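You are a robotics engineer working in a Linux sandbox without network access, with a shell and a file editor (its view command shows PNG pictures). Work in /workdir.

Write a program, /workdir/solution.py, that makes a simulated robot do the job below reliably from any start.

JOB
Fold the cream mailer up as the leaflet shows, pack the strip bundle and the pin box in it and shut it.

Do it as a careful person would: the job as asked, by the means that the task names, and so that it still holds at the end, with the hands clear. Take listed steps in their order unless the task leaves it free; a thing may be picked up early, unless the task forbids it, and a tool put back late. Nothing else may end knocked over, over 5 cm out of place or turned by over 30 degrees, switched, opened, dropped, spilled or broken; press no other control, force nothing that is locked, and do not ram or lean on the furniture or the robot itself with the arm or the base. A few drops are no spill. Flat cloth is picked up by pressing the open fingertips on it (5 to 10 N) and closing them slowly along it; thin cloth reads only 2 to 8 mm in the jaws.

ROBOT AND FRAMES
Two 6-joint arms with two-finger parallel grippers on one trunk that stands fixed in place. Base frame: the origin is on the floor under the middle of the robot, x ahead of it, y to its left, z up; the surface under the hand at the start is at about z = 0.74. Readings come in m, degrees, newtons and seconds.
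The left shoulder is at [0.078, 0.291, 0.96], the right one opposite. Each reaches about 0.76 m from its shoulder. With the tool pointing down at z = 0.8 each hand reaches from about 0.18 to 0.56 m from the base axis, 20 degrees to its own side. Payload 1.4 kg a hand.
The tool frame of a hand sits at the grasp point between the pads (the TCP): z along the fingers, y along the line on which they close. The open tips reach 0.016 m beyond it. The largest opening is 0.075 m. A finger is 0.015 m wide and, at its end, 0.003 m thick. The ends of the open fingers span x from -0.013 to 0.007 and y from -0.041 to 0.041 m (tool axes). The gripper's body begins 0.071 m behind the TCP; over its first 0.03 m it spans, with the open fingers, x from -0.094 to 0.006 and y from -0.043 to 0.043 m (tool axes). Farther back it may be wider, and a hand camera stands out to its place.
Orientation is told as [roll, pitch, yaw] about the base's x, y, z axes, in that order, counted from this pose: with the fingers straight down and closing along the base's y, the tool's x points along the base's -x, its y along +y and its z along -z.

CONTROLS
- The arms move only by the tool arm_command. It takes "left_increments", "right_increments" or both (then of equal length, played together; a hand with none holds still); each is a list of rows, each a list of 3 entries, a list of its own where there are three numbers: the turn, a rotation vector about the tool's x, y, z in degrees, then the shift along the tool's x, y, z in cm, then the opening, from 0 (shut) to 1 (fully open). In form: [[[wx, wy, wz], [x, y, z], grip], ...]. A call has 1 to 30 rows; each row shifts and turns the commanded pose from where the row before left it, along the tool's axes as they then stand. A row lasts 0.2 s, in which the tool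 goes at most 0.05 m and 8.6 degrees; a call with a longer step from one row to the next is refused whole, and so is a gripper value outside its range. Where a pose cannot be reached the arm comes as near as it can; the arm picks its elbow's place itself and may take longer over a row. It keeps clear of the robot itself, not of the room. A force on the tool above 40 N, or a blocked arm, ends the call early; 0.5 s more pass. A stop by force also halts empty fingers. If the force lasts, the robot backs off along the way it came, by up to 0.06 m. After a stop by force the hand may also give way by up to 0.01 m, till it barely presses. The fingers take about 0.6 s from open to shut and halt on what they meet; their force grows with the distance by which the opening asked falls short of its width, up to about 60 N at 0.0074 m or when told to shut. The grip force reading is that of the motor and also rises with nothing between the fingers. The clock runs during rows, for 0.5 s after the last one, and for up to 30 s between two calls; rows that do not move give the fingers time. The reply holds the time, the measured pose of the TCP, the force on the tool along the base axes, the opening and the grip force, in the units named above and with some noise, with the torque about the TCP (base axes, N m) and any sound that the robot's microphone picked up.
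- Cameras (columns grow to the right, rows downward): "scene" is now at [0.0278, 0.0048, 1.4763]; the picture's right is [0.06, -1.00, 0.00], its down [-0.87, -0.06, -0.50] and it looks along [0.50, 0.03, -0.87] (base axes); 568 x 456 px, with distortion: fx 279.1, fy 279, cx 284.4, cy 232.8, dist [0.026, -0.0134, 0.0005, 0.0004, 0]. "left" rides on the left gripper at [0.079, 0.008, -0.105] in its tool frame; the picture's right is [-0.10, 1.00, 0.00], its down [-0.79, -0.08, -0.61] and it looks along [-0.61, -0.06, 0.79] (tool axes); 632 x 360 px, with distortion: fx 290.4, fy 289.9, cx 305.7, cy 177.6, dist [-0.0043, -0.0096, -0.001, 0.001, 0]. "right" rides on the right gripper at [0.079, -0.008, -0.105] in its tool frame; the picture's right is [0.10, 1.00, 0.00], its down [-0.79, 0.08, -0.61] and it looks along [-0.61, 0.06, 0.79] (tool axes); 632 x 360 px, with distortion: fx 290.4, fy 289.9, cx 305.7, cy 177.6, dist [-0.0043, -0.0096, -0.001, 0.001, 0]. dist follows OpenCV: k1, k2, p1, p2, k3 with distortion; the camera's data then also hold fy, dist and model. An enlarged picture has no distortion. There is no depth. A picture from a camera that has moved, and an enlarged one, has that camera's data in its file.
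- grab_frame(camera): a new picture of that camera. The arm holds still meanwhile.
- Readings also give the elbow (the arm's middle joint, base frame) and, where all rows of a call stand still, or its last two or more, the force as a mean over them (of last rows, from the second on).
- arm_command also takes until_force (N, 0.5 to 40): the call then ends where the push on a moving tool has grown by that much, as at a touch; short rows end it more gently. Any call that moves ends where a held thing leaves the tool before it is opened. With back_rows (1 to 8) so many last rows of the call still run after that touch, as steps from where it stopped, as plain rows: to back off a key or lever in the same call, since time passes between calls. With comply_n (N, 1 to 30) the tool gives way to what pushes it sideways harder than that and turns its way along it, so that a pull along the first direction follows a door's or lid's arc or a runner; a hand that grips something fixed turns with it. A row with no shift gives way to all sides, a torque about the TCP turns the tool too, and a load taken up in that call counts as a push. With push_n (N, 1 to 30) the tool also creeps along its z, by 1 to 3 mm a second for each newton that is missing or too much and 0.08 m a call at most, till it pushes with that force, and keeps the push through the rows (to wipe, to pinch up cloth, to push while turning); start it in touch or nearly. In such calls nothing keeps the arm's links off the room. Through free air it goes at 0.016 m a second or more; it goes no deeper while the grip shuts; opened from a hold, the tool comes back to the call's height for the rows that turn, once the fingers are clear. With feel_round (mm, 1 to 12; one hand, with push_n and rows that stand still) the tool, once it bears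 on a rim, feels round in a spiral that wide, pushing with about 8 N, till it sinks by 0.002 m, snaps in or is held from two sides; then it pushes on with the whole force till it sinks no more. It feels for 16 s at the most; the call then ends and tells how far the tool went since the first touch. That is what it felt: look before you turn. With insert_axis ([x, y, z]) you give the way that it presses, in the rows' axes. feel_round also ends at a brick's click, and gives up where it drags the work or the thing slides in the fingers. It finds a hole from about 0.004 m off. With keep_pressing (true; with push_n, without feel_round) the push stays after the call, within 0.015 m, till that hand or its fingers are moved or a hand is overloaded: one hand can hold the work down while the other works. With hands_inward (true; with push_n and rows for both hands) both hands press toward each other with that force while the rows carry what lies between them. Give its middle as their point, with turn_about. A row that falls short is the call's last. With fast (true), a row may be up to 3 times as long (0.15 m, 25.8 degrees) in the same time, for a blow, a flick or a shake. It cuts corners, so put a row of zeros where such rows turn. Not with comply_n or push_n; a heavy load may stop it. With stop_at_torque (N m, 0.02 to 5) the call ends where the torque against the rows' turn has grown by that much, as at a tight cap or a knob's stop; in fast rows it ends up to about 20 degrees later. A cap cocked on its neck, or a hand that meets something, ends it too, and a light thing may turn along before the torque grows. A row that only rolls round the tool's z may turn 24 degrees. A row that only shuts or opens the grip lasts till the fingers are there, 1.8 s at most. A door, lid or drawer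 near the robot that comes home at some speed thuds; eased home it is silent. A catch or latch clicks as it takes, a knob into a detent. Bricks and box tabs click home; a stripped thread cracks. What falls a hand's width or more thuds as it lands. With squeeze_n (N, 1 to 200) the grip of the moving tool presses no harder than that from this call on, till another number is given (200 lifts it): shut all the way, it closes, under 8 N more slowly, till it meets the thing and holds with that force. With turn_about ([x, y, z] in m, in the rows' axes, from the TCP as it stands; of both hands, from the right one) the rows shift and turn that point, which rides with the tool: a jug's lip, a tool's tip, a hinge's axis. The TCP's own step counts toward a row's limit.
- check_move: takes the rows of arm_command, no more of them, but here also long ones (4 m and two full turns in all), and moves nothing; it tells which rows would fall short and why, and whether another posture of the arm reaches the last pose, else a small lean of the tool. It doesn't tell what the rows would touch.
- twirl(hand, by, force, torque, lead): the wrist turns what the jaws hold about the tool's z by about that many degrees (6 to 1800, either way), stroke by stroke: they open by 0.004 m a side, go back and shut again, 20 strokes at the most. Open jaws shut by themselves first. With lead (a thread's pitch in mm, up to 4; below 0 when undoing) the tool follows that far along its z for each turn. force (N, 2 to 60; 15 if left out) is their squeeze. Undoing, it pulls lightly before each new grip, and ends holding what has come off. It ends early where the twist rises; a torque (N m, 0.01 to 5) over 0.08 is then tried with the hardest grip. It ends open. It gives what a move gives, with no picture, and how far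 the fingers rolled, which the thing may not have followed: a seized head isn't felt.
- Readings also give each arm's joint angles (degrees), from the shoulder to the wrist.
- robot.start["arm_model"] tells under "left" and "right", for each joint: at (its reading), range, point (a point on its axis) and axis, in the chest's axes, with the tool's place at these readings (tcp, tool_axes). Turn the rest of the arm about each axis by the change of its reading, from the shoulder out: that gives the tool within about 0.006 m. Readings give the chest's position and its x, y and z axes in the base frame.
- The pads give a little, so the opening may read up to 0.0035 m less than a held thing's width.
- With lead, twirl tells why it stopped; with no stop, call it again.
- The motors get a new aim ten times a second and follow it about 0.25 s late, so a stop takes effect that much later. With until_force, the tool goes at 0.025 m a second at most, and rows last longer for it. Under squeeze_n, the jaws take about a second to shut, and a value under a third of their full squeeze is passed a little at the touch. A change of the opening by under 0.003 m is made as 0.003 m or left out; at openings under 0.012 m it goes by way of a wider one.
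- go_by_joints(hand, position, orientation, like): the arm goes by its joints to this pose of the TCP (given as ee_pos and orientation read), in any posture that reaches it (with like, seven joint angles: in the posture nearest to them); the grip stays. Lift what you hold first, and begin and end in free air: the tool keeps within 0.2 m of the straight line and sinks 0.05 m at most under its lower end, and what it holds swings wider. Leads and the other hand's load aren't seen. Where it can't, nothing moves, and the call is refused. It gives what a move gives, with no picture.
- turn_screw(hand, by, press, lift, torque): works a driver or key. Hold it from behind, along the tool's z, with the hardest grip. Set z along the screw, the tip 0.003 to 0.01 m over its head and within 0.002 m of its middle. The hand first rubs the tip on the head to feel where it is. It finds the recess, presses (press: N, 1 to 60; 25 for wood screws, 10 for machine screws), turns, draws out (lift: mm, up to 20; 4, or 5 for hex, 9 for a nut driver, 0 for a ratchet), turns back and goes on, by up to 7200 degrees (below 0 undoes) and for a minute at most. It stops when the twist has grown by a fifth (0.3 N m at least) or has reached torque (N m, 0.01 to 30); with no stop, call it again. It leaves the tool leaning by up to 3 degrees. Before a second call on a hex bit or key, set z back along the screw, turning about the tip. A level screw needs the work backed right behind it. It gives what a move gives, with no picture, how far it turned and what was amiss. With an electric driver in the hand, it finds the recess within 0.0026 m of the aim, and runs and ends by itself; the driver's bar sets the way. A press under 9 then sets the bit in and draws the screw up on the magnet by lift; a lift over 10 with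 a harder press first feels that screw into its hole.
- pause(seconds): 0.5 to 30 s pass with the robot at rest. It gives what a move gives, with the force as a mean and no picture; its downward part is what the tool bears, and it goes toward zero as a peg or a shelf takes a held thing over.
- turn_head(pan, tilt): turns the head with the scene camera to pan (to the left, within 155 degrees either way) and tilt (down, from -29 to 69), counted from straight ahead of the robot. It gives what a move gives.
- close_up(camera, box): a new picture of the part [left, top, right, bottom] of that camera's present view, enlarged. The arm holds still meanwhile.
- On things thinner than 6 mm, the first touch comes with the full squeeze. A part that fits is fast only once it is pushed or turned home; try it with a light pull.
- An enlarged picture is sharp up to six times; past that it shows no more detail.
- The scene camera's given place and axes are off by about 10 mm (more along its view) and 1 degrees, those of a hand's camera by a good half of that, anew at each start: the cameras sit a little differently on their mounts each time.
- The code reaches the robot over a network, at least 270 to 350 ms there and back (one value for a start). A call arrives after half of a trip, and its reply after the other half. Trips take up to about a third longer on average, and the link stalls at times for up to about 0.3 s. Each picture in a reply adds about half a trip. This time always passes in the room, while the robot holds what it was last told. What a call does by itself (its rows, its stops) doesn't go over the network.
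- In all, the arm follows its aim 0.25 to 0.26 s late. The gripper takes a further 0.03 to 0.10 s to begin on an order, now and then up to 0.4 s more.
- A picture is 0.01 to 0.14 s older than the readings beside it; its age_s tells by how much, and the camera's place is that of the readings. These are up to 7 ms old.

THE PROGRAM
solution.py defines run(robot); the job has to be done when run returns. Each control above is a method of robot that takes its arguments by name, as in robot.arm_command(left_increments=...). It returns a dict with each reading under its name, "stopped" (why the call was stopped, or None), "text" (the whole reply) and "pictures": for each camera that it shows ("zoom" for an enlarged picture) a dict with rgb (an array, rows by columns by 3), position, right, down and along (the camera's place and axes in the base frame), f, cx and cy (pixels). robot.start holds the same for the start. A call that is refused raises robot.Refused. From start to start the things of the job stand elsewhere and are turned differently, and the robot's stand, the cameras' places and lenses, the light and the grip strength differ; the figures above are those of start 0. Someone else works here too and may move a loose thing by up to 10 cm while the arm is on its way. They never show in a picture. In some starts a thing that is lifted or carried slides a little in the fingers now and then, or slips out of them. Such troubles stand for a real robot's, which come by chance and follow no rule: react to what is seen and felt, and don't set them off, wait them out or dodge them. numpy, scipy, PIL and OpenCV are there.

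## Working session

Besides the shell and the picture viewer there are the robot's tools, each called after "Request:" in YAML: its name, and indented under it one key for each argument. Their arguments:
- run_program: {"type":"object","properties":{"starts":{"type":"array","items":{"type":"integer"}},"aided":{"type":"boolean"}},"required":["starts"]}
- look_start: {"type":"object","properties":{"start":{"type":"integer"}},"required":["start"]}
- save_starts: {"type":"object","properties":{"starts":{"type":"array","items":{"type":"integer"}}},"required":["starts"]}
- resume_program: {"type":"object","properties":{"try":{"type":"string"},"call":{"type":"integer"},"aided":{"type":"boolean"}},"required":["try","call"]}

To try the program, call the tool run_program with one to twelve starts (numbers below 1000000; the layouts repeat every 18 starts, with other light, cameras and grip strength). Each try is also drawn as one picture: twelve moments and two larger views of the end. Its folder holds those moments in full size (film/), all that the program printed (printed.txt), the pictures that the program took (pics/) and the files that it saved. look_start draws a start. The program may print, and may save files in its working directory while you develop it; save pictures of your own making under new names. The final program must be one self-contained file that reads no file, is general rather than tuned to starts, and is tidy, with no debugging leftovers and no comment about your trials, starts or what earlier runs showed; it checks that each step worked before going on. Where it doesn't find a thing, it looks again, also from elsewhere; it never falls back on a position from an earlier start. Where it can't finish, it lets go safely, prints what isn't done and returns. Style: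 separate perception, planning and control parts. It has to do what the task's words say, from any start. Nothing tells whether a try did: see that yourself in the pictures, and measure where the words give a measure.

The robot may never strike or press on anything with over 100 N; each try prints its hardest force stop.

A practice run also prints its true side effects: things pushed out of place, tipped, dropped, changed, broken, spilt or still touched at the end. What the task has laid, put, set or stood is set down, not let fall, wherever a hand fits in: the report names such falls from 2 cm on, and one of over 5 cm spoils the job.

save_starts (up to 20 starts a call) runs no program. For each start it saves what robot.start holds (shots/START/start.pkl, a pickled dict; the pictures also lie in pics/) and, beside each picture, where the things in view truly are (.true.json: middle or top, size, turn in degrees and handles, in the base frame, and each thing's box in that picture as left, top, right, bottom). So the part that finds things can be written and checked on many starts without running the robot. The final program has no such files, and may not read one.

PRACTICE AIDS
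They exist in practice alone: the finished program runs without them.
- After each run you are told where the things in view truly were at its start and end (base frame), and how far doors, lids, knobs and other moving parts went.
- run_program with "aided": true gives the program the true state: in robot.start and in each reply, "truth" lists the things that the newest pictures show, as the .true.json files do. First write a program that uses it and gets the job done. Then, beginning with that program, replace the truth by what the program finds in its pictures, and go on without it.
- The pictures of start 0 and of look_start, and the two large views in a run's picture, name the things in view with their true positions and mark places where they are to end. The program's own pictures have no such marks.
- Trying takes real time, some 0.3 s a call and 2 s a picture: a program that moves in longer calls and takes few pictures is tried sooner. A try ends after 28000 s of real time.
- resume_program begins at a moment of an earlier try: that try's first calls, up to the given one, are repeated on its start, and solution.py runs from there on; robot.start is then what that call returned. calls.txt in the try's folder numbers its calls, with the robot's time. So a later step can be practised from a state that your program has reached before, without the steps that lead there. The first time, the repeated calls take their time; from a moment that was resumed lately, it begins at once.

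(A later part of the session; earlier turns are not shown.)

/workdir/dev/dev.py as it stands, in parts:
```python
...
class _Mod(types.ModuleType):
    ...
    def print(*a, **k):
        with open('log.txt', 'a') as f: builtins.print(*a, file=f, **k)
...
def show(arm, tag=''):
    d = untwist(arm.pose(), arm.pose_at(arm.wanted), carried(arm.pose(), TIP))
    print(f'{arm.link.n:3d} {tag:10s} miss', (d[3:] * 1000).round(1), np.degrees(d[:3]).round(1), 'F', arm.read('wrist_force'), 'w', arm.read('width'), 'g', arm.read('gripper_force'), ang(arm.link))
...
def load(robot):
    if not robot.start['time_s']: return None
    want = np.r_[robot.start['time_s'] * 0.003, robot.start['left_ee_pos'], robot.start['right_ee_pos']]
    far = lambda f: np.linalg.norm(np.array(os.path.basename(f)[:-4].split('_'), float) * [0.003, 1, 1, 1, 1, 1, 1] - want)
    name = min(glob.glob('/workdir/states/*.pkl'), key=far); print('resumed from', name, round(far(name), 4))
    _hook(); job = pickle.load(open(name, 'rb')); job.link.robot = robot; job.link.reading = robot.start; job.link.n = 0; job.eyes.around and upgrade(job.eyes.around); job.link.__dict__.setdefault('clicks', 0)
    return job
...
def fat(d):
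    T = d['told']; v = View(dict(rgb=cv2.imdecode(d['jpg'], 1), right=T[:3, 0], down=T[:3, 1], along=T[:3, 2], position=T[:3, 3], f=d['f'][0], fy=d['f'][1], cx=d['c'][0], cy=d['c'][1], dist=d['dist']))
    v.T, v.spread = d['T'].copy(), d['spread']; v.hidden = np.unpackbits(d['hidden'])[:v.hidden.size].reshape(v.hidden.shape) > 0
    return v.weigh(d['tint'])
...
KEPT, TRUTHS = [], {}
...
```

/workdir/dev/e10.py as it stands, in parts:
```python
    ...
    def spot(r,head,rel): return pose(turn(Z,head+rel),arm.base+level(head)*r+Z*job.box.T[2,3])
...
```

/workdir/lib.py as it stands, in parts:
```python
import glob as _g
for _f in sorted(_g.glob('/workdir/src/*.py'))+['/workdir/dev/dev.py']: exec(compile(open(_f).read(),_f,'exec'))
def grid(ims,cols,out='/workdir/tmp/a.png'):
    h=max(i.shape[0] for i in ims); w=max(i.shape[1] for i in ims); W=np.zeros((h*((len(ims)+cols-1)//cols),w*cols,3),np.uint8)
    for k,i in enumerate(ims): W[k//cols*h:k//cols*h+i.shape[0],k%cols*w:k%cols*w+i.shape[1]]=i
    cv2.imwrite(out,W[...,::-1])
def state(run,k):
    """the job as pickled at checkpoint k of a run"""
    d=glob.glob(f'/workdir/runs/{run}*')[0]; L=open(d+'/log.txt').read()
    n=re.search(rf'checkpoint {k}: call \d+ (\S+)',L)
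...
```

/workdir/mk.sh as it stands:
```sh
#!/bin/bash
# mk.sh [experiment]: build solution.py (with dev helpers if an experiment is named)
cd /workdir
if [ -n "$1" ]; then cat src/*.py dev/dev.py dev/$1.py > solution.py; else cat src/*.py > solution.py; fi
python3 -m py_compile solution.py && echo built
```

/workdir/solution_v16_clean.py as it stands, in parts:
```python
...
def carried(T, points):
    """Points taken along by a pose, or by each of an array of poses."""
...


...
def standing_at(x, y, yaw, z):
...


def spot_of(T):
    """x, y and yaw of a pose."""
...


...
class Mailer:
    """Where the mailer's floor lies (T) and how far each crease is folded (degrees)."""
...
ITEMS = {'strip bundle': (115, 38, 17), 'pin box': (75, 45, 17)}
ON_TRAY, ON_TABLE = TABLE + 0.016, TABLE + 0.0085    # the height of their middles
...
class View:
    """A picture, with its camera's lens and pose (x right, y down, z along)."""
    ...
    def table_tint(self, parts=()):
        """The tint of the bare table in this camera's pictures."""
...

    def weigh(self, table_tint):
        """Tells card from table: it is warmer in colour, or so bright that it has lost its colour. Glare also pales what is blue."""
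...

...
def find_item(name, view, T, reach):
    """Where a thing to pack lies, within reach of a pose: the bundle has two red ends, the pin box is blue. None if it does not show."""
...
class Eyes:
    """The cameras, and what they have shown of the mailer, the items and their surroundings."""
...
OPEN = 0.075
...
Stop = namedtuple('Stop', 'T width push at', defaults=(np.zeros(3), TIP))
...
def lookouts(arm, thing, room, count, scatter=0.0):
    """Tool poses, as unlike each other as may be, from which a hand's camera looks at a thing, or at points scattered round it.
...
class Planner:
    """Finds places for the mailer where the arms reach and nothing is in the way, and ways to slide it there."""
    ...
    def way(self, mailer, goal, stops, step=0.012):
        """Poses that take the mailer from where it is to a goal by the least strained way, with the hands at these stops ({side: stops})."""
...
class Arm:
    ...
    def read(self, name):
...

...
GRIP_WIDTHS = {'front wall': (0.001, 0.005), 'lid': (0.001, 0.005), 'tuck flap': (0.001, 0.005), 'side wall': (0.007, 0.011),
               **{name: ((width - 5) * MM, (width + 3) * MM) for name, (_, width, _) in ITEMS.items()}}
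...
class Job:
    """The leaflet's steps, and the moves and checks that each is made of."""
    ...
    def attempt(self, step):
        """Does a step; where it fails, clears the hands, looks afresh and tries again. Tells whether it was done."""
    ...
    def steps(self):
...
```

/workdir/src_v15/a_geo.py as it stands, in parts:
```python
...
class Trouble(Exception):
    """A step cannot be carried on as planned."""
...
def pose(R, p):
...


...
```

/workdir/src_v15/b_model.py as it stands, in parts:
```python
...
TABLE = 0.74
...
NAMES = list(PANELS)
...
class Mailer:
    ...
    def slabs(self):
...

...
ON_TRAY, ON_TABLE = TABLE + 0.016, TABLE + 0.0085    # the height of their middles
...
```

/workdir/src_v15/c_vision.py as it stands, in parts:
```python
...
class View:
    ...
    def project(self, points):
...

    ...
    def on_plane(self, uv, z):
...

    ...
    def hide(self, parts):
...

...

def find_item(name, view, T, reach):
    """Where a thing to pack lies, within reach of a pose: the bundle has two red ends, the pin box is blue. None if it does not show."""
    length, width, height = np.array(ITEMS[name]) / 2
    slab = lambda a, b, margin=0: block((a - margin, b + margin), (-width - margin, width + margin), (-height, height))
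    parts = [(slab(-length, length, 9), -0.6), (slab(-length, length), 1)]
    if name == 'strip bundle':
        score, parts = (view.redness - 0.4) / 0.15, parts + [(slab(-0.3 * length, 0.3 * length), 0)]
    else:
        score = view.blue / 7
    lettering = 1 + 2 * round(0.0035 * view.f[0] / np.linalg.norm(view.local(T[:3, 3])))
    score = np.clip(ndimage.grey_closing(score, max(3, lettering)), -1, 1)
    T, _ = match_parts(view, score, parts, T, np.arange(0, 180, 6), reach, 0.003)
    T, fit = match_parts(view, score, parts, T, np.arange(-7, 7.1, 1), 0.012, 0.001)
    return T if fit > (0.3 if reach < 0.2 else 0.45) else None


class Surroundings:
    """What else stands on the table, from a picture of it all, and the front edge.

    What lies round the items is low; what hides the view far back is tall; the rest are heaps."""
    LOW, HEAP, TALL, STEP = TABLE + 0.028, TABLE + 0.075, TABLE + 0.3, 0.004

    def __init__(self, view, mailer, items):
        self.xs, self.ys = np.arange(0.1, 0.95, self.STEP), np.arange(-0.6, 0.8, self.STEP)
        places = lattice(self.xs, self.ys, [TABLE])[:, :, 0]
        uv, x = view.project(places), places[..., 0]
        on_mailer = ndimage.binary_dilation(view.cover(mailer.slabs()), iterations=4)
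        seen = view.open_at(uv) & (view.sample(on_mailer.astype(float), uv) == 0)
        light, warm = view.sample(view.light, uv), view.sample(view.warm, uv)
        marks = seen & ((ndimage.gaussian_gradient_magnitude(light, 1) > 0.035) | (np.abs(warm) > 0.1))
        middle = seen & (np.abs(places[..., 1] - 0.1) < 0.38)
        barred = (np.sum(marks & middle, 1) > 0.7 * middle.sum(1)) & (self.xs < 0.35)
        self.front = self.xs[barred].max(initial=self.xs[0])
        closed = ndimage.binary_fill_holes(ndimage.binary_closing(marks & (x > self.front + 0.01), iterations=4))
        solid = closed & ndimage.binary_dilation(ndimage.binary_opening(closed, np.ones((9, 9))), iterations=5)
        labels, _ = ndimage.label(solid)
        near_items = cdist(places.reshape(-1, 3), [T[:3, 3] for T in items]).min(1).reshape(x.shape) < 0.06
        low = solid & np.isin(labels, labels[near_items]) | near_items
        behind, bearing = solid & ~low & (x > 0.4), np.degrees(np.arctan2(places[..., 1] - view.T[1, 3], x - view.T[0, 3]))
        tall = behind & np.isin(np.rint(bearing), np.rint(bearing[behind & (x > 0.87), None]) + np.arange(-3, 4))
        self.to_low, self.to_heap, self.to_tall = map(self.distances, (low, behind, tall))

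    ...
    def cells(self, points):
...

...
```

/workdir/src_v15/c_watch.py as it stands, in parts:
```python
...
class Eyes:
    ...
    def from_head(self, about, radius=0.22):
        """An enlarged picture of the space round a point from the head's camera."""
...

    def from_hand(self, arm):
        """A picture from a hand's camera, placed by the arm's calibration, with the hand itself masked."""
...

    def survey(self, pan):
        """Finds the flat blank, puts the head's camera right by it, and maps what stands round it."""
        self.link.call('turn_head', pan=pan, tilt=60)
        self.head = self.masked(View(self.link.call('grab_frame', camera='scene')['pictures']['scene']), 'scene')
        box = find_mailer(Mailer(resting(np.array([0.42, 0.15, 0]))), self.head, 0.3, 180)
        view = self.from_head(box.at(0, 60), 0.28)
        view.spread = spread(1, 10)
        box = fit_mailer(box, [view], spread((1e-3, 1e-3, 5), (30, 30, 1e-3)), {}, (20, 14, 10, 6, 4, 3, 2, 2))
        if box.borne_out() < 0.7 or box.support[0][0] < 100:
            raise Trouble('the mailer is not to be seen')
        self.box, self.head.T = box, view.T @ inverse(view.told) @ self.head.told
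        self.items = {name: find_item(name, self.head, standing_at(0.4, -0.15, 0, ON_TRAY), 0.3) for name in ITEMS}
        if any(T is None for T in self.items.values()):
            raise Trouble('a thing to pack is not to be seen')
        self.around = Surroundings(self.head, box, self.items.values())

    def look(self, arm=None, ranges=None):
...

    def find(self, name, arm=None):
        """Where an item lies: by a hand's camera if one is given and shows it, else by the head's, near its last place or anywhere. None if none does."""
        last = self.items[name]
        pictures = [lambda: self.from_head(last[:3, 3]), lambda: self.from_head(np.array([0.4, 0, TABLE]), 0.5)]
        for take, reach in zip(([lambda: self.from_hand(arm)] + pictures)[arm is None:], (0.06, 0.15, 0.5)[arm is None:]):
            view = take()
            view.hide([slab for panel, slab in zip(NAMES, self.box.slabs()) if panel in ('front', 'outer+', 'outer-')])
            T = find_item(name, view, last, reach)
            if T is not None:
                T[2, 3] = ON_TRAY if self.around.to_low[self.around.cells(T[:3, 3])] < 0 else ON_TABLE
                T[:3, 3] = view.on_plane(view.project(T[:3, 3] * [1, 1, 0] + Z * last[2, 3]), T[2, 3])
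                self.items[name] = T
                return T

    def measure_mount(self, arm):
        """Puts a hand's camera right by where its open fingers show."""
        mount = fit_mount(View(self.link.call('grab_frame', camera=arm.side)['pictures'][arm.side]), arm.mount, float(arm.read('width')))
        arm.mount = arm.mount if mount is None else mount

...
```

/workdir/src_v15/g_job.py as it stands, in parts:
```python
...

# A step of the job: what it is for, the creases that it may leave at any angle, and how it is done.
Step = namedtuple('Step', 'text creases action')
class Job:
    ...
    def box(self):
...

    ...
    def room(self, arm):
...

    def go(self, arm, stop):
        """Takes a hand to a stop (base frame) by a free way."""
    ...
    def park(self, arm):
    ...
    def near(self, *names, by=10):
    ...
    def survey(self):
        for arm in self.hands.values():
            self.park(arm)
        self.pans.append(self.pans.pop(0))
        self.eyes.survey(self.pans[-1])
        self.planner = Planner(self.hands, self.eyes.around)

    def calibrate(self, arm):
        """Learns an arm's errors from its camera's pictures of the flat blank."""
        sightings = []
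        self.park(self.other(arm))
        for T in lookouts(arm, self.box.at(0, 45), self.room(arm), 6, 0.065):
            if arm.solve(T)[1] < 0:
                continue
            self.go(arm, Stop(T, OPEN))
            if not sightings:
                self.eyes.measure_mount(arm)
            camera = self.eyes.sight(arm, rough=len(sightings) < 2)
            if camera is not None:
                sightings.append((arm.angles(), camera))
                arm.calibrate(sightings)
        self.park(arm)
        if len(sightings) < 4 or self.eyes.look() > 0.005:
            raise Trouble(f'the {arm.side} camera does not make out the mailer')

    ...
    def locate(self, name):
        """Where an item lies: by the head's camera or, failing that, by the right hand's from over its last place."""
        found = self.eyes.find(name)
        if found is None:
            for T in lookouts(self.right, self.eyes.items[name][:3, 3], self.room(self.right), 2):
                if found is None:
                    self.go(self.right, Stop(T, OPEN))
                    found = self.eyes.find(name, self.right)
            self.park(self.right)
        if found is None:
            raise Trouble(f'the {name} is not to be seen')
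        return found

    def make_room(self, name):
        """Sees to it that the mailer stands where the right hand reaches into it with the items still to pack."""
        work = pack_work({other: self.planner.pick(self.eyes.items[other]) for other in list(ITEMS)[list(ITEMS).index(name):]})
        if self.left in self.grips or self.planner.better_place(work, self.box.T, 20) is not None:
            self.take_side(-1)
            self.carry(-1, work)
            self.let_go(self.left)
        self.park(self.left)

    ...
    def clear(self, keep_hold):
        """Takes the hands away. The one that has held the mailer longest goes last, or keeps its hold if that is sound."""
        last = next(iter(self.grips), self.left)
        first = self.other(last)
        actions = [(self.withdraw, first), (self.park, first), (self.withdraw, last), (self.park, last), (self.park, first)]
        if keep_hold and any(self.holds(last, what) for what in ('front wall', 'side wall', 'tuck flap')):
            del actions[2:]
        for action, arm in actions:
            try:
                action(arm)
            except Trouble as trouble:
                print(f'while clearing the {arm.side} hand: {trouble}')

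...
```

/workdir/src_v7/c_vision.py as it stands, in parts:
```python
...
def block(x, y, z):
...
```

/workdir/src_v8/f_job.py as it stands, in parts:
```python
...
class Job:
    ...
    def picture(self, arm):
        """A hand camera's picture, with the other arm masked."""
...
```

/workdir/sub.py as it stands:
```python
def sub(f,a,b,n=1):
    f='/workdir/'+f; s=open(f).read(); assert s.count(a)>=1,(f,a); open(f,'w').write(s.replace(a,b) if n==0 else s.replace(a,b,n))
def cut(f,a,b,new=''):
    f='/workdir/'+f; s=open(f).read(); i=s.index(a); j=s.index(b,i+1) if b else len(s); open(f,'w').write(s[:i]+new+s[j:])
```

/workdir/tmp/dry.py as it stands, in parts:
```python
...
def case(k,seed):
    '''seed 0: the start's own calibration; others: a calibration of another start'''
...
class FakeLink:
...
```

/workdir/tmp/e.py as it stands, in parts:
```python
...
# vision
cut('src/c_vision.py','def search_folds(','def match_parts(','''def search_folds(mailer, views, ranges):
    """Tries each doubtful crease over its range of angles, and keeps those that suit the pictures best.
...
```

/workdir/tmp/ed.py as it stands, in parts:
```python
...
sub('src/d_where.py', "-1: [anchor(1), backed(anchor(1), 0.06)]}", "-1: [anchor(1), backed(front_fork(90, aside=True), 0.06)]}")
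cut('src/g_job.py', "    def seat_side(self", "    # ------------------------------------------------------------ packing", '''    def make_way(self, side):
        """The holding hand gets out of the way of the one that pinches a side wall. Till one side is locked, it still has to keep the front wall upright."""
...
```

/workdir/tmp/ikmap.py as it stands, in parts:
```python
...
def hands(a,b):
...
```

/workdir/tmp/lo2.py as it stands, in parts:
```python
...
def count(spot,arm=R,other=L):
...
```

```bash
cd /workdir; cat > tmp/gl.py <<'E'
from lib import *
import lib,json
def pic(d,name):
    j=json.load(open(f'{d}/pics/{name}.json')); j['rgb']=cv2.imread(f'{d}/pics/{name}.png')[...,::-1]; return j
FITS=[]
_mp=lib.match_parts
def mp(*a):
    r=_mp(*a); FITS.append(r[1]); return r
lib.match_parts=mp
if __name__=='__main__':
  out=[]; ims=[]
  for d in sorted(glob.glob('runs/09[3-9]_*')):
    fs=sorted(glob.glob(d+'/pics/*_scene.png'))
    if len(fs)<2: continue
    v=View(pic(d,os.path.basename(fs[1])[:-4])); v.weigh(v.table_tint()); row=[]
    for n in ITEMS:
        T=find_item(n,v,standing_at(.4,-.15,0,ON_TRAY),.3); row.append(FITS[-1])
    out.append((row[1],row[0],d[5:]))
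  for r in sorted(out)[:8]: print('pin %.2f strip %.2f %s'%r)
  print('strip min',sorted(round(r[1],2) for r in out)[:5],'pin median',np.median([r[0] for r in out]))
  v=View(pic('runs/099_start143','005_scene')); t=v.table_tint(); v.weigh(t); print(t)
  print(v.smooth[243:273:3,316].astype(int).tolist()); print(v.blue[243:273:3,316].round(0)); print('tray',v.smooth[260,300],v.blue[260,300],'table',v.smooth[210,330],v.blue[210,330],'card',v.smooth[230,235],v.blue[230,235])
E
python3 tmp/gl.py
```

```text
pin 0.44 strip 0.75 099_start143
pin 0.84 strip 0.70 094_start117
pin 0.85 strip 0.67 096_start122
pin 0.85 strip 0.67 098_start122
pin 0.86 strip 0.72 094_start119
pin 0.86 strip 0.76 093_start103
pin 0.87 strip 0.73 099_start140
pin 0.87 strip 0.67 093_start104
strip min [np.float64(0.58), np.float64(0.58), np.float64(0.58), np.float64(0.63), np.float64(0.63)] pin median 0.8944682582639417
-0.050268367
[[104, 115, 136], [179, 199, 232], [204, 221, 246], [207, 223, 247], [234, 246, 253], [230, 243, 253], [245, 252, 254], [254, 254, 254], [253, 253, 254], [62, 70, 87]]
[  7.  42.  30.  29.   5.  10.  -5. -14. -13.   4.]
tray [ 95.26  96.24 101.02] -17.44421261548996 table [176.56 179.65 188.2 ] -10.10793572153364 card [253.14 242.56 223.52] -46.75371736798968
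```

```bash
cd /workdir; cp -r src src_v16; grep -n "class Trouble" -A3 src/a_geo.py src/b_model.py; grep -n "ON_TRAY" src/*.py | head -4
python3 - <<'E'
from sub import *
sub('src/c_vision.py','''the bundle has two red ends, the pin box is blue. None if it does not show."""
''','''the bundle has two red ends, the pin box is blue. None if it does not show.

    What a glare has turned plain white tells nothing either way."""
''')
sub('src/c_vision.py','''    score = np.clip(ndimage.grey_closing(score, max(3, lettering)), -1, 1)
''','''    score = np.clip(ndimage.grey_closing(score, max(3, lettering)), -1, 1)
    score = np.maximum(score, np.interp(view.smooth.min(-1), (238, 248), (-1, 0)))
''')
sub('src/c_vision.py','''cdist(places.reshape(-1, 3), [T[:3, 3] for T in items]).min(1).reshape(x.shape) < 0.06''',
 '''(cdist(places.reshape(-1, 3), np.reshape([T[:3, 3] for T in items], (-1, 3))) < 0.06).any(1).reshape(x.shape)''')
sub('src/c_watch.py','''        """Finds the flat blank, puts the head's camera right by it, and maps what stands round it."""''',
 '''        """Finds the flat blank, puts the head's camera right by it, and notes the items that this camera shows."""''')
sub('src/c_watch.py','''        self.items = {name: find_item(name, self.head, standing_at(0.4, -0.15, 0, ON_TRAY), 0.3) for name in ITEMS}
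        if any(T is None for T in self.items.values()):
            raise Trouble('a thing to pack is not to be seen')
        self.around = Surroundings(self.head, box, self.items.values())
''','''        found = {name: find_item(name, self.head, standing_at(0.4, -0.15, 0, ON_TRAY), 0.3) for name in ITEMS}
        self.items = {name: T for name, T in found.items() if T is not None}

    def chart(self):
        """Maps what stands round the blank and the items, from the survey's picture."""
        self.around = Surroundings(self.head, self.box, self.items.values())
        return self.around
''')
cut('src/c_watch.py','''    def find(self, name, arm=None):''','''    def measure_mount''','''    def spot(self, name, view, near, reach):
        """Looks for an item in one picture, within reach of a pose, and notes where it lies. None if it does not show."""
        view.hide([slab for panel, slab in zip(NAMES, self.box.slabs()) if panel in ('front', 'outer+', 'outer-')])
        T = find_item(name, view, near, reach)
        if T is not None:
            T[2, 3] = ON_TRAY if self.around.to_low[self.around.cells(T[:3, 3])] < 0 else ON_TABLE
            T[:3, 3] = view.on_plane(view.project(T[:3, 3] * [1, 1, 0] + Z * near[2, 3]), T[2, 3])
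            self.items[name] = T
        return T

    def find(self, name, arm=None):
        """Where an item lies: by a hand's camera if one is given and shows it, else by the head's, near its last place or anywhere. None if none does."""
        last = self.items[name]
        pictures = [lambda: self.from_head(last[:3, 3]), lambda: self.from_head(np.array([0.4, 0, TABLE]), 0.5)]
        for take, reach in zip(([lambda: self.from_hand(arm)] + pictures)[arm is None:], (0.06, 0.15, 0.5)[arm is None:]):
            T = self.spot(name, take(), last, reach)
            if T is not None:
                return T

''')
sub('src/g_job.py','''        self.eyes.survey(self.pans[-1])
        self.planner = Planner(self.hands, self.eyes.around)
''','''        self.eyes.survey(self.pans[-1])
        self.planner = Planner(self.hands, self.eyes.chart())
        for name in ITEMS:
            if name not in self.eyes.items:
                self.seek(name, [*self.eyes.items.values(), *standing_at(0.38, np.array([-0.15, 0.05, -0.35]), 0, ON_TRAY)])
                self.planner = Planner(self.hands, self.eyes.chart())

    def seek(self, name, places):
        """Looks for an item with the right hand's camera, from over some places in turn, and gives its pose."""
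        arm, found = self.right, None
        for place, T in ((place, T) for place in places for T in lookouts(arm, place[:3, 3], self.room(arm), 2)):
            self.go(arm, Stop(T, OPEN))
            found = self.eyes.spot(name, self.eyes.from_hand(arm), place, 0.15)
            if found is not None:
                break
        self.park(arm)
        if found is None:
            raise Trouble(f'the {name} is not to be seen')
        return found
''')
cut('src/g_job.py','''        found = self.eyes.find(name)
        if found is None:
            for T in''','''    def make_room''','''        found = self.eyes.find(name)
        return self.seek(name, [self.eyes.items[name]]) if found is None else found

''')
sub('src/g_job.py','''# A step of the job:''','''# What a step may end in: a failed check, or a fit or search that a poor picture has left without data.
MISHAPS = (Trouble, ValueError, IndexError, cv2.error)

# A step of the job:''')
s=open('src/g_job.py').read(); print(s.count('except Trouble as trouble')); open('src/g_job.py','w').write(s.replace('except Trouble as trouble','except MISHAPS as trouble'))
E
sed -n '/^def standing_at/,/^def /p' src/*.py; sed -n '/    def locate/,/    def make_room/p' src/g_job.py; grep -c "def measure_mount" src/c_watch.py; ./mk.sh; python3 tmp/gl.py | head -9
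```

```text
src/a_geo.py:29:class Trouble(Exception):
src/a_geo.py-30-    """A step cannot be carried on as planned."""
src/a_geo.py-31-
src/a_geo.py-32-
src/b_model.py:135:ON_TRAY, ON_TABLE = TABLE + 0.016, TABLE + 0.0085    # the height of their middles
src/c_watch.py:44:        self.items = {name: find_item(name, self.head, standing_at(0.4, -0.15, 0, ON_TRAY), 0.3) for name in ITEMS}
src/c_watch.py:73:                T[2, 3] = ON_TRAY if self.around.to_low[self.around.cells(T[:3, 3])] < 0 else ON_TABLE
2
def standing_at(x, y, yaw, z):
    return pose(turn(Z, yaw), np.stack(np.broadcast_arrays(x, y, z), -1))


def spot_of(T):
    def locate(self, name):
        """Where an item lies: by the head's camera or, failing that, by the right hand's from over its last place."""
        found = self.eyes.find(name)
        return self.seek(name, [self.eyes.items[name]]) if found is None else found

    def make_room(self, name):
1
built
pin 0.59 strip 0.75 099_start143
pin 0.84 strip 0.70 094_start117
pin 0.85 strip 0.67 096_start122
pin 0.85 strip 0.67 098_start122
pin 0.86 strip 0.72 094_start119
pin 0.86 strip 0.76 093_start103
pin 0.87 strip 0.73 099_start140
pin 0.87 strip 0.67 093_start104
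strip min [np.float64(0.58), np.float64(0.58), np.float64(0.58), np.float64(0.63), np.float64(0.63)] pin median 0.8944682582639417
```

```bash
cd /workdir; cat > tmp/fi.py <<'E'
from lib import *
import lib,sys
sys.path.insert(0,'tmp'); from gl import FITS
old={}; exec(open('src_v16/c_vision.py').read(),dict(lib.__dict__,match_parts=lib.match_parts) and lib.__dict__.copy(),old) if 0 else None
src=open('src_v16/c_vision.py').read(); a=src.index('def find_item'); b=src.index('class Surroundings'); exec(src[a:b].replace('def find_item','def find_old'),lib.__dict__)
rows=[]; fp=[]
for f in sorted(glob.glob('runs/*/find_*.pkl')):
    try: name,views,tr,G=pickle.load(open(f,'rb'))
    except Exception as e: continue
    if name not in tr or G is None or not views: continue
    v=fat(views[0]); t=tr[name]; c=carried(G,t['centre']); near=pose(np.eye(3),c+[.01,.01,0]); r=[]
    for fn in (lib.find_old,find_item):
        T=fn(name,v,near,.06 if v.rgb.shape[0]==360 else .15); r+= [FITS[-1], np.nan if T is None else np.linalg.norm((T[:3,3]-c)[:2])*1000]
    rows.append((name,f[5:],*r))
    if v.rgb.shape[0]==360:   # the same picture with the item itself hidden
        v.hide([c+block((-65,65),(-65,65),(-9,9))]); find_item(name,v,near,.15); fp.append((round(float(FITS[-1]),2),name,f[5:]))
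for n in ITEMS:
    A=np.array([r[2:] for r in rows if r[0]==n]); print(n,len(A),'fit old/new min',A[:,0].min().round(2),A[:,2].min().round(2),'err max',np.nanmax(A[:,1]).round(),np.nanmax(A[:,3]).round(),'none',np.isnan(A[:,1]).sum(),np.isnan(A[:,3]).sum(),'dfit',np.percentile(A[:,2]-A[:,0],(0,5,50,95,100)),'derr',np.nanpercentile(A[:,3]-A[:,1],(0,5,50,95,100)))
print('without the item',len(fp),sorted(fp)[-5:])
print(standing_at(0.38, np.array([-0.15, 0.05, -0.35]), 0, ON_TRAY).shape)
E
OMP_NUM_THREADS=1 python3 tmp/fi.py 2>&1 | tail -8 | cut -c1-400 &
cat > tmp/fault.py <<'E'
"""dry runs with random troubles, to find crashes on the ways of recovery"""
import sys; sys.path.insert(0,'tmp')
from dry import *
import dry as D, collections, io, contextlib
lib.MISHAPS=(Trouble,)
def one(k,seed,p):
    rng=np.random.default_rng(seed*77+k); hands0,S,T,its=case(k,seed)
    job=Job.__new__(Job); job.link=L=FakeLink(); L.around=S; L.picking=False; job.hands=copy.deepcopy(hands0); job.left,job.right=job.hands[-1],job.hands[1]
    for a in job.hands.values(): a.link=L; L.arms.append(a); a.load=np.zeros((0,4)); a.width=OPEN; a.adrift=False
    job.eyes=E=Eyes(L); E.box=Mailer(T); E.around=S; E.items=dict(its); job.grips={}; job.planner=None; job.picked=None
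    def maybe(what,q=1):
        if job.planner and rng.random()<p*q: raise Trouble('injected '+what)
    def look(arm=None,ranges=None):
        maybe('look'); a=E.box.angles
        for n in ranges or {}:
            if n[:3] in('ear','win') and a[n]>50: a[n]=93
        return 0.
    E.look=look; E.find=lambda name,arm=None: None if rng.random()<p*3 else E.items[name]
    E.from_hand=lambda arm: None; E.spot=lambda name,v,near,r: None if rng.random()<.5 else E.items[name]
    drive=L.drive
    def faulty(orders,**o):
        drive(orders,**o)
        for arm in orders:
            if arm.width<.001 and rng.random()<.9: L.reading[arm.side+'_width']=np.mean(GRIP_WIDTHS[job.grips.get(arm,'lid')])
        maybe('drive',.5)
    L.drive=faulty
    def gripped(arm,what): job.grips[arm]=what; maybe('grip',2)
    job.gripped=gripped
    for a in job.hands.values(): job.park(a)
    job.planner=Planner(job.hands,S); out=io.StringIO()
    for i,step in enumerate(job.steps()):
        if i==0 or 'calibrate' in step.text: continue
        try:
            with contextlib.redirect_stdout(out): ok=job.attempt(step)
        except Exception as e:
            return f'CRASH {step.text} {e!r} '+' '.join(f'{f.name}:{f.lineno}' for f in traceback.extract_tb(e.__traceback__)[1:])
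        if not ok: return f'gave up {step.text}: '+out.getvalue().split('\n')[-2][:90]
    return 'ok, %d troubles'%out.getvalue().count('injected')
Job.clear=lib._clear
for k,seed in eval(sys.argv[1]): print(k,seed,one(k,seed,.04),flush=True)
E
OMP_NUM_THREADS=1 timeout 560 python3 tmp/fault.py '[(k,1) for k in range(18)]' 2>&1 | tail -30 | cut -c1-260; wait
```

```text
    print(standing_at(0.38, np.array([-0.15, 0.05, -0.35]), 0, ON_TRAY).shape)
          ~~~~~~~~~~~^^^^^^^^^^^^^^^^^^^^^^^^^^^^^^^^^^^^^^^^^^^^^^^^^^
  File "/workdir/src/a_geo.py", line 144, in standing_at
    return pose(turn(Z, yaw), np.stack(np.broadcast_arrays(x, y, z), -1))
  File "/workdir/src/a_geo.py", line 65, in pose
    T[..., :3, :3], T[..., :3, 3], T[..., 3, 3] = R, p, 1
                    ~^^^^^^^^^^^^
ValueError: could not broadcast input array from shape (3,3) into shape (3,)
0 1 CRASH raise the front wall KeyError('right_width') attempt:540 clear:526 withdraw:508 read:133
1 1 CRASH fold the right ears in KeyError('right_width') attempt:540 clear:526 withdraw:508 read:133
2 1 CRASH raise the back wall KeyError('right_width') attempt:540 clear:526 withdraw:508 read:133
3 1 CRASH slide the blank within reach KeyError('right_width') attempt:540 clear:526 withdraw:508 read:133
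4 1 CRASH raise the back wall KeyError('right_width') attempt:540 clear:526 withdraw:508 read:133
5 1 CRASH fold the right ears in KeyError('right_width') attempt:540 clear:526 withdraw:508 read:133
6 1 CRASH raise the front wall KeyError('right_width') attempt:540 clear:526 withdraw:508 read:133
7 1 CRASH fold the right ears in KeyError('right_width') attempt:540 clear:526 withdraw:508 read:133
8 1 ok, 5 troubles
9 1 CRASH fold the right ears in KeyError('right_width') attempt:540 clear:526 withdraw:508 read:133
10 1 CRASH raise the front wall KeyError('right_width') attempt:540 clear:526 withdraw:508 read:133
11 1 CRASH raise the back wall KeyError('right_width') attempt:540 clear:526 withdraw:508 read:133
12 1 CRASH slide the blank within reach KeyError('right_width') attempt:540 clear:526 withdraw:508 read:133
13 1 CRASH raise the front wall KeyError('right_width') attempt:540 clear:526 withdraw:508 read:133
14 1 ok, 10 troubles
15 1 CRASH slide the blank within reach KeyError('right_width') attempt:540 clear:526 withdraw:508 read:133
16 1 ok, 5 troubles
17 1 ok, 7 troubles
```

```bash
cd /workdir; python3 - <<'E'
from sub import *
sub('src/g_job.py','''[*self.eyes.items.values(), *standing_at(0.38, np.array([-0.15, 0.05, -0.35]), 0, ON_TRAY)]''','''list(self.eyes.items.values()) + [standing_at(0.38, y, 0, ON_TRAY) for y in (-0.15, 0.05, -0.35)]''')
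sub('tmp/fault.py',"job.picked=None\n","job.picked=None; L.reading.update(left_width=OPEN,right_width=OPEN)\n")
sub('tmp/fi.py',"print(standing_at(0.38, np.array([-0.15, 0.05, -0.35]), 0, ON_TRAY).shape)\n","")
E
OMP_NUM_THREADS=1 python3 tmp/fi.py 2>&1 | tail -8 | cut -c1-420 &
OMP_NUM_THREADS=1 timeout 560 python3 tmp/fault.py '[(k,1) for k in range(18)]' 2>&1 | tail -30 | cut -c1-220; wait
```

```text
strip bundle 104 fit old/new min 0.48 0.48 err max 14.0 14.0 none 0 0 dfit [0. 0. 0. 0. 0.] derr [0. 0. 0. 0. 0.]
pin box 131 fit old/new min -0.57 -0.57 err max 11.0 11.0 none 22 22 dfit [0. 0. 0. 0. 0.] derr [0. 0. 0. 0. 0.]
without the item 89 [(0.0, 'pin box', '098_start122/find_215.pkl'), (-0.0, 'pin box', '098_start127/find_245.pkl'), (-0.0, 'strip bundle', '073_start7/find_209.pkl'), (-0.0, 'strip bundle', '086_start42/find_228.pkl'), (-0.0, 'strip bundle', '098_start113/find_204.pkl')]
0 1 gave up pack the strip bundle: pack the strip bundle: injected drive
1 1 gave up pack the pin box: while clearing the left hand: injected drive
2 1 ok, 13 troubles
3 1 ok, 4 troubles
4 1 ok, 12 troubles
5 1 ok, 7 troubles
6 1 ok, 15 troubles
7 1 ok, 13 troubles
8 1 ok, 5 troubles
9 1 ok, 7 troubles
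10 1 ok, 16 troubles
11 1 ok, 7 troubles
12 1 ok, 13 troubles
13 1 gave up pack the pin box: pack the pin box: injected drive
14 1 ok, 10 troubles
15 1 ok, 6 troubles
16 1 ok, 5 troubles
17 1 ok, 7 troubles
```

```bash
cd /workdir; cat > dev/s3.py <<'E'
_find_item = find_item
def find_item(name, view, T, reach):
    if view.rgb.shape[0] != 360: return None
    r = _find_item(name, view, T, reach); print('     hand', name, reach, r is not None and (spot_of(r), name in TRUTHS and TRUTHS[name]['centre'])); return r
def item_err(eyes, n): return None
def run(robot):
    steps(robot, 11, verbose=(), fix=False)
E
./mk.sh s3
```

```text
built
```

Request:
run_program:
  starts: [143,15]
  aided: true

```text
start 143: the program crashed; ended at 9 s after 5 calls; force stops 0; side effects: none; picture: runs/100_start143/film.png
truly, at the start (base frame, m): cream mailer middle [0.431, 0.253, 0.741], turned 24.0 degrees; strip bundle middle [0.418, -0.074, 0.756], turned -153.0 degrees; cream mailer inside top [0.43, 0.257, 0.743], turned 24.0 degrees; pin box middle [0.376, 0.006, 0.756], turned -160.0 degrees; cream mailer left back ear middle [0.292, 0.283, 0.741], turned to 0.0 degrees (shut 90.0, open 0.0); cream mailer back wall middle [0.396, 0.332, 0.741], turned to -0.0 degrees (shut 90.0, open 0.0); cream mailer left outer wall middle [0.319, 0.202, 0.741], turned to -0.0 degrees (shut 90.0, open 0.0); cream mailer left wall top middle [0.289, 0.189, 0.741], turned to 0.0 degrees (shut 90.0, open 0.0); cream mailer left lid wing middle [0.267, 0.367, 0.741], turned to 0.0 degrees (shut 90.0, open 0.0); cream mailer lid middle [0.362, 0.408, 0.741], turned to -0.0 degrees (shut 90.0, open 0.0); cream mailer left inner wall middle [0.26, 0.176, 0.741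], turned to 0.0 degrees (shut 90.0, open 0.0); cream mailer left front ear middle [0.361, 0.129, 0.741], turned to -0.0 degrees (shut 90.0, open 0.0); cream mailer front wall middle [0.467, 0.175, 0.741], turned to 0.0 degrees (shut 90.0, open 0.0); cream mailer right back ear middle [0.501, 0.377, 0.741], turned to 0.0 degrees (shut 90.0, open 0.0); cream mailer tuck flap middle [0.328, 0.482, 0.741], turned to -0.0 degrees (shut 90.0, open 0.0); cream mailer right lid wing middle [0.456, 0.452, 0.741], turned to 0.0 degrees (shut 90.0, open 0.0)
truly, at the end (base frame, m): cream mailer middle [0.431, 0.253, 0.741], turned 24.0 degrees; strip bundle middle [0.418, -0.074, 0.756], turned -153.0 degrees; cream mailer inside top [0.43, 0.257, 0.743], turned 24.0 degrees; pin box middle [0.376, 0.006, 0.756], turned -160.0 degrees; cream mailer tuck flap middle [0.328, 0.482, 0.741], turned to -0.0 degrees (shut 90.0, open 0.0); cream mailer left lid wing middle [0.267, 0.367, 0.741], turned to 0.0 degrees (shut 90.0, open 0.0); cream mailer lid middle [0.362, 0.408, 0.741], turned to -0.0 degrees (shut 90.0, open 0.0); cream mailer left back ear middle [0.292, 0.283, 0.741], turned to 0.0 degrees (shut 90.0, open 0.0); cream mailer back wall middle [0.396, 0.332, 0.741], turned to -0.0 degrees (shut 90.0, open 0.0); cream mailer right lid wing middle [0.456, 0.452, 0.741], turned to 0.0 degrees (shut 90.0, open 0.0); cream mailer left outer wall middle [0.319, 0.202, 0.741], turned to -0.0 degrees (shut 90.0, open 0.0); cream mailer right back ear middle [0.501, 0.377, 0.741], turned to 0.0 degrees (shut 90.0, open 0.0); cream mailer left wall top middle [0.289, 0.189, 0.741], turned to 0.0 degrees (shut 90.0, open 0.0); cream mailer left inner wall middle [0.26, 0.176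, 0.741], turned to 0.0 degrees (shut 90.0, open 0.0)
truly, parts that move: cream mailer left back ear turns from 90 (shut) to 0 (open) degrees: 0 at the start, 0 to 0 on the way, 0 at the end; cream mailer back wall turns from 90 (shut) to 0 (open) degrees: -0 at the start, -0 to -0 on the way, -0 at the end; cream mailer left outer wall turns from 90 (shut) to 0 (open) degrees: -0 at the start, -0 to -0 on the way, -0 at the end; cream mailer left wall top turns from 90 (shut) to 0 (open) degrees: 0 at the start, 0 to 0 on the way, 0 at the end; cream mailer left lid wing turns from 90 (shut) to 0 (open) degrees: 0 at the start, 0 to 0 on the way, 0 at the end; cream mailer lid turns from 90 (shut) to 0 (open) degrees: -0 at the start, -0 to -0 on the way, -0 at the end; cream mailer left inner wall turns from 90 (shut) to 0 (open) degrees: 0 at the start, 0 to 0 on the way, 0 at the end; cream mailer left front ear turns from 90 (shut) to 0 (open) degrees: -0 at the start, -0 to -0 on the way, -0 at the end
Traceback (most recent call last):
  File "solution.py", line 2291, in run
    steps(robot, 11, verbose=(), fix=False)
    ~~~~~^^^^^^^^^^^^^^^^^^^^^^^^^^^^^^^^^^
  File "solution.py", line 2265, in steps
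    if not job.attempt(step): print('GAVE UP'); return job
           ~~~~~~~~~~~^^^^^^
  File "solution.py", line 2089, in attempt
    step.action()
    ~~~~~~~~~~~^^
  File "solution.py", line 1700, in survey
    self.eyes.survey(self.pans[-1])
    ~~~~~~~~~~~~~~~~^^^^^^^^^^^^^^^
  File "solution.py", line 2225, in _surveyed
    print('survey', self.box.support, spot_of(self.box.T), 'front', round(self.around.front, 3), [item_err(self, n) for n in ITEMS])
                                                                          ^^^^^^^^^^^^^^^^^
AttributeError: 'NoneType' object has no attribute 'front'

start 15: the program crashed; ended at 11 s after 5 calls; force stops 0; side effects: none; picture: runs/100_start15/film.png
truly, at the start (base frame, m): cream mailer middle [0.33, 0.17, 0.741], turned -126.0 degrees; strip bundle middle [0.324, -0.154, 0.756], turned -35.0 degrees; cream mailer inside top [0.334, 0.168, 0.743], turned -126.0 degrees; pin box middle [0.273, -0.229, 0.756], turned -42.0 degrees; cream mailer right outer wall middle [0.258, 0.071, 0.741], turned to -0.0 degrees (shut 90.0, open 0.0); cream mailer back wall middle [0.4, 0.119, 0.741], turned to -0.0 degrees (shut 90.0, open 0.0); cream mailer front wall middle [0.261, 0.221, 0.741], turned to 0.0 degrees (shut 90.0, open 0.0); cream mailer right back ear middle [0.331, 0.027, 0.741], turned to 0.0 degrees (shut 90.0, open 0.0); cream mailer right wall top middle [0.239, 0.044, 0.741], turned to 0.0 degrees (shut 90.0, open 0.0); cream mailer right front ear middle [0.194, 0.127, 0.741], turned to -0.0 degrees (shut 90.0, open 0.0); cream mailer right inner wall middle [0.22, 0.018, 0.741], turned to 0.0 degrees (shut 90.0, open 0.0); black order tray middle [0.296, -0.19, 0.745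], turned -38.0 degrees; cream mailer left outer wall middle [0.403, 0.27, 0.741], turned to -0.0 degrees (shut 90.0, open 0.0); cream mailer lid middle [0.468, 0.07, 0.741], turned to -0.0 degrees (shut 90.0, open 0.0); cream mailer right lid wing middle [0.408, -0.015, 0.741], turned to 0.0 degrees (shut 90.0, open 0.0); cream mailer left back ear middle [0.466, 0.213, 0.741], turned to 0.0 degrees (shut 90.0, open 0.0)
truly, at the end (base frame, m): cream mailer middle [0.33, 0.17, 0.741], turned -126.0 degrees; strip bundle middle [0.324, -0.154, 0.756], turned -35.0 degrees; cream mailer inside top [0.334, 0.168, 0.743], turned -126.0 degrees; pin box middle [0.273, -0.229, 0.756], turned -42.0 degrees; cream mailer left front ear middle [0.33, 0.313, 0.741], turned to -0.0 degrees (shut 90.0, open 0.0); cream mailer front wall middle [0.261, 0.221, 0.741], turned to 0.0 degrees (shut 90.0, open 0.0); cream mailer left inner wall middle [0.441, 0.322, 0.741], turned to 0.0 degrees (shut 90.0, open 0.0); cream mailer left wall top middle [0.422, 0.296, 0.741], turned to 0.0 degrees (shut 90.0, open 0.0); cream mailer left outer wall middle [0.403, 0.27, 0.741], turned to -0.0 degrees (shut 90.0, open 0.0); black order tray middle [0.296, -0.19, 0.745], turned -38.0 degrees
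truly, parts that move: cream mailer right outer wall turns from 90 (shut) to 0 (open) degrees: -0 at the start, -0 to -0 on the way, -0 at the end; cream mailer back wall turns from 90 (shut) to 0 (open) degrees: -0 at the start, -0 to -0 on the way, -0 at the end; cream mailer front wall turns from 90 (shut) to 0 (open) degrees: 0 at the start, 0 to 0 on the way, 0 at the end; cream mailer right back ear turns from 90 (shut) to 0 (open) degrees: 0 at the start, 0 to 0 on the way, 0 at the end; cream mailer right wall top turns from 90 (shut) to 0 (open) degrees: 0 at the start, 0 to 0 on the way, 0 at the end; cream mailer right front ear turns from 90 (shut) to 0 (open) degrees: -0 at the start, -0 to -0 on the way, -0 at the end; cream mailer right inner wall turns from 90 (shut) to 0 (open) degrees: 0 at the start, 0 to 0 on the way, 0 at the end; cream mailer left outer wall turns from 90 (shut) to 0 (open) degrees: -0 at the start, -0 to -0 on the way, -0 at the end
Traceback (most recent call last):
  File "solution.py", line 2291, in run
    steps(robot, 11, verbose=(), fix=False)
    ~~~~~^^^^^^^^^^^^^^^^^^^^^^^^^^^^^^^^^^
  File "solution.py", line 2265, in steps
    if not job.attempt(step): print('GAVE UP'); return job
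           ~~~~~~~~~~~^^^^^^
  File "solution.py", line 2089, in attempt
    step.action()
    ~~~~~~~~~~~^^
  File "solution.py", line 1700, in survey
    self.eyes.survey(self.pans[-1])
    ~~~~~~~~~~~~~~~~^^^^^^^^^^^^^^^
  File "solution.py", line 2225, in _surveyed
    print('survey', self.box.support, spot_of(self.box.T), 'front', round(self.around.front, 3), [item_err(self, n) for n in ITEMS])
                                                                          ^^^^^^^^^^^^^^^^^
AttributeError: 'NoneType' object has no attribute 'front'
```

```bash
cd /workdir; ./mk.sh; p=$(ls runs | tail -1 | cut -d_ -f1); for d in runs/${p}_*; do echo "== $d"; grep -E "^--- (0|10|11) |hand |TROUBLE|GAVE|^END|^pack|^find" $d/log.txt | cut -c1-150; done | head -70
```

```text
built
== runs/100_start143
--- 0 find the mailer and the things to pack  t=0
== runs/100_start15
--- 0 find the mailer and the things to pack  t=0
```

```bash
cd /workdir; python3 - <<'E'
from sub import *
sub('dev/dev.py',"""'front', round(self.around.front, 3), [item_err(self, n) for n in ITEMS])""","""[item_err(self, n) for n in self.items])""")
E
./mk.sh s3
```

```text
built
```

Request:
run_program:
  starts: [143,15]
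  aided: true

```text
start 143: the program ran to its end; ended at 692 s after 266 calls; force stops 0; side effects: none; picture: runs/101_start143/film.png
truly, at the start (base frame, m): cream mailer middle [0.431, 0.253, 0.741], turned 24.0 degrees; strip bundle middle [0.418, -0.074, 0.756], turned -153.0 degrees; cream mailer inside top [0.43, 0.257, 0.743], turned 24.0 degrees; pin box middle [0.376, 0.006, 0.756], turned -160.0 degrees; cream mailer left back ear middle [0.292, 0.283, 0.741], turned to 0.0 degrees (shut 90.0, open 0.0); cream mailer back wall middle [0.396, 0.332, 0.741], turned to -0.0 degrees (shut 90.0, open 0.0); cream mailer left outer wall middle [0.319, 0.202, 0.741], turned to -0.0 degrees (shut 90.0, open 0.0); cream mailer left wall top middle [0.289, 0.189, 0.741], turned to 0.0 degrees (shut 90.0, open 0.0); cream mailer left lid wing middle [0.267, 0.367, 0.741], turned to 0.0 degrees (shut 90.0, open 0.0); cream mailer lid middle [0.362, 0.408, 0.741], turned to -0.0 degrees (shut 90.0, open 0.0); cream mailer left inner wall middle [0.26, 0.176, 0.741], turned to 0.0 degrees (shut 90.0, open 0.0); cream mailer left front ear middle [0.361, 0.129, 0.741], turned to -0.0 degrees (shut 90.0, open 0.0); cream mailer front wall middle [0.467, 0.175, 0.741], turned to 0.0 degrees (shut 90.0, open 0.0); cream mailer right back ear middle [0.501, 0.377, 0.741], turned to 0.0 degrees (shut 90.0, open 0.0); cream mailer tuck flap middle [0.328, 0.482, 0.741], turned to -0.0 degrees (shut 90.0, open 0.0); cream mailer right lid wing middle [0.456, 0.452, 0.741], turned to 0.0 degrees (shut 90.0, open 0.0)
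truly, at the end (base frame, m): cream mailer middle [0.391, 0.201, 0.741], turned -96.0 degrees; strip bundle middle [0.426, 0.203, 0.751], turned -96.0 degrees; cream mailer inside top [0.395, 0.2, 0.743], turned -96.0 degrees; pin box middle [0.375, 0.21, 0.751], turned -96.0 degrees; cream mailer left wall top middle [0.4, 0.29, 0.801], turned to 79.5 degrees (shut 90.0, open 0.0); cream mailer left front ear middle [0.368, 0.294, 0.77], turned to 89.5 degrees (shut 90.0, open 0.0); cream mailer left lid wing middle [0.459, 0.298, 0.856], turned to 0.0 degrees (shut 90.0, open 0.0); cream mailer left outer wall middle [0.401, 0.294, 0.771], turned to 89.6 degrees (shut 90.0, open 0.0); cream mailer left inner wall middle [0.4, 0.286, 0.773], turned to 99.7 degrees (shut 90.0, open 0.0); cream mailer left back ear middle [0.432, 0.287, 0.77], turned to 89.5 degrees (shut 90.0, open 0.0); cream mailer front wall middle [0.334, 0.207, 0.771], turned to 89.4 degrees (shut 90.0, open 0.0); cream mailer tuck flap middle [0.449, 0.194, 0.936], turned to -0.7 degrees (shut 90.0, open 0.0); cream mailer lid middle [0.448, 0.195, 0.855], turned to 0.5 degrees (shut 90.0, open 0.0)
truly, parts that move: cream mailer left back ear turns from 90 (shut) to 0 (open) degrees: 0 at the start, -28.4 to 162 on the way, 89.5 at the end; cream mailer back wall turns from 90 (shut) to 0 (open) degrees: -0 at the start, -0.1 to 148.4 on the way, 89.3 at the end; cream mailer left outer wall turns from 90 (shut) to 0 (open) degrees: -0 at the start, -0 to 90.4 on the way, 89.6 at the end; cream mailer left wall top turns from 90 (shut) to 0 (open) degrees: 0 at the start, 0 to 98.5 on the way, 79.5 at the end; cream mailer left lid wing turns from 90 (shut) to 0 (open) degrees: 0 at the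 start, 0 to 0 on the way, 0 at the end; cream mailer lid turns from 90 (shut) to 0 (open) degrees: -0 at the start, -1.7 to 15.9 on the way, 0.5 at the end; cream mailer left inner wall turns from 90 (shut) to 0 (open) degrees: 0 at the start, 0 to 110 on the way, 99.7 at the end; cream mailer left front ear turns from 90 (shut) to 0 (open) degrees: -0 at the start, -0 to 167.4 on the way, 89.5 at the end

start 15: the program ran to its end; ended at 829 s after 334 calls; force stops 0; side effects: none; picture: runs/101_start15/film.png
truly, at the start (base frame, m): cream mailer middle [0.33, 0.17, 0.741], turned -126.0 degrees; strip bundle middle [0.324, -0.154, 0.756], turned -35.0 degrees; cream mailer inside top [0.334, 0.168, 0.743], turned -126.0 degrees; pin box middle [0.273, -0.229, 0.756], turned -42.0 degrees; cream mailer right outer wall middle [0.258, 0.071, 0.741], turned to -0.0 degrees (shut 90.0, open 0.0); cream mailer back wall middle [0.4, 0.119, 0.741], turned to -0.0 degrees (shut 90.0, open 0.0); cream mailer front wall middle [0.261, 0.221, 0.741], turned to 0.0 degrees (shut 90.0, open 0.0); cream mailer right back ear middle [0.331, 0.027, 0.741], turned to 0.0 degrees (shut 90.0, open 0.0); cream mailer right wall top middle [0.239, 0.044, 0.741], turned to 0.0 degrees (shut 90.0, open 0.0); cream mailer right front ear middle [0.194, 0.127, 0.741], turned to -0.0 degrees (shut 90.0, open 0.0); cream mailer right inner wall middle [0.22, 0.018, 0.741], turned to 0.0 degrees (shut 90.0, open 0.0); black order tray middle [0.296, -0.19, 0.745], turned -38.0 degrees; cream mailer left outer wall middle [0.403, 0.27, 0.741], turned to -0.0 degrees (shut 90.0, open 0.0); cream mailer lid middle [0.468, 0.07, 0.741], turned to -0.0 degrees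 (shut 90.0, open 0.0); cream mailer right lid wing middle [0.408, -0.015, 0.741], turned to 0.0 degrees (shut 90.0, open 0.0); cream mailer left back ear middle [0.466, 0.213, 0.741], turned to 0.0 degrees (shut 90.0, open 0.0)
truly, at the end (base frame, m): cream mailer middle [0.367, 0.062, 0.741], turned -98.0 degrees; strip bundle middle [0.4, 0.056, 0.751], turned 82.0 degrees; cream mailer inside top [0.371, 0.062, 0.743], turned -98.0 degrees; pin box middle [0.351, 0.074, 0.751], turned 82.0 degrees; black order tray middle [0.296, -0.19, 0.745], turned -38.0 degrees; cream mailer left wall top middle [0.379, 0.152, 0.801], turned to 80.1 degrees (shut 90.0, open 0.0); cream mailer left front ear middle [0.348, 0.156, 0.77], turned to 89.8 degrees (shut 90.0, open 0.0); cream mailer left lid wing middle [0.438, 0.157, 0.856], turned to -0.2 degrees (shut 90.0, open 0.0)
truly, parts that move: cream mailer right outer wall turns from 90 (shut) to 0 (open) degrees: -0 at the start, -0 to 90.4 on the way, 89.6 at the end; cream mailer back wall turns from 90 (shut) to 0 (open) degrees: -0 at the start, -0.1 to 148.7 on the way, 89.4 at the end; cream mailer front wall turns from 90 (shut) to 0 (open) degrees: 0 at the start, 0 to 100.3 on the way, 89.8 at the end; cream mailer right back ear turns from 90 (shut) to 0 (open) degrees: 0 at the start, -13.5 to 160.1 on the way, 89.5 at the end; cream mailer right wall top turns from 90 (shut) to 0 (open) degrees: 0 at the start, -0.2 to 97.9 on the way, 80.1 at the end; cream mailer right front ear turns from 90 (shut) to 0 (open) degrees: -0 at the start, -0 to 163.5 on the way, 89.5 at the end; cream mailer right inner wall turns from 90 (shut) to 0 (open) degrees: 0 at the start, 0 to 107.2 on the way, 99.1 at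 the end; cream mailer left outer wall turns from 90 (shut) to 0 (open) degrees: -0 at the start, -0 to 90.5 on the way, 89.6 at the end
```

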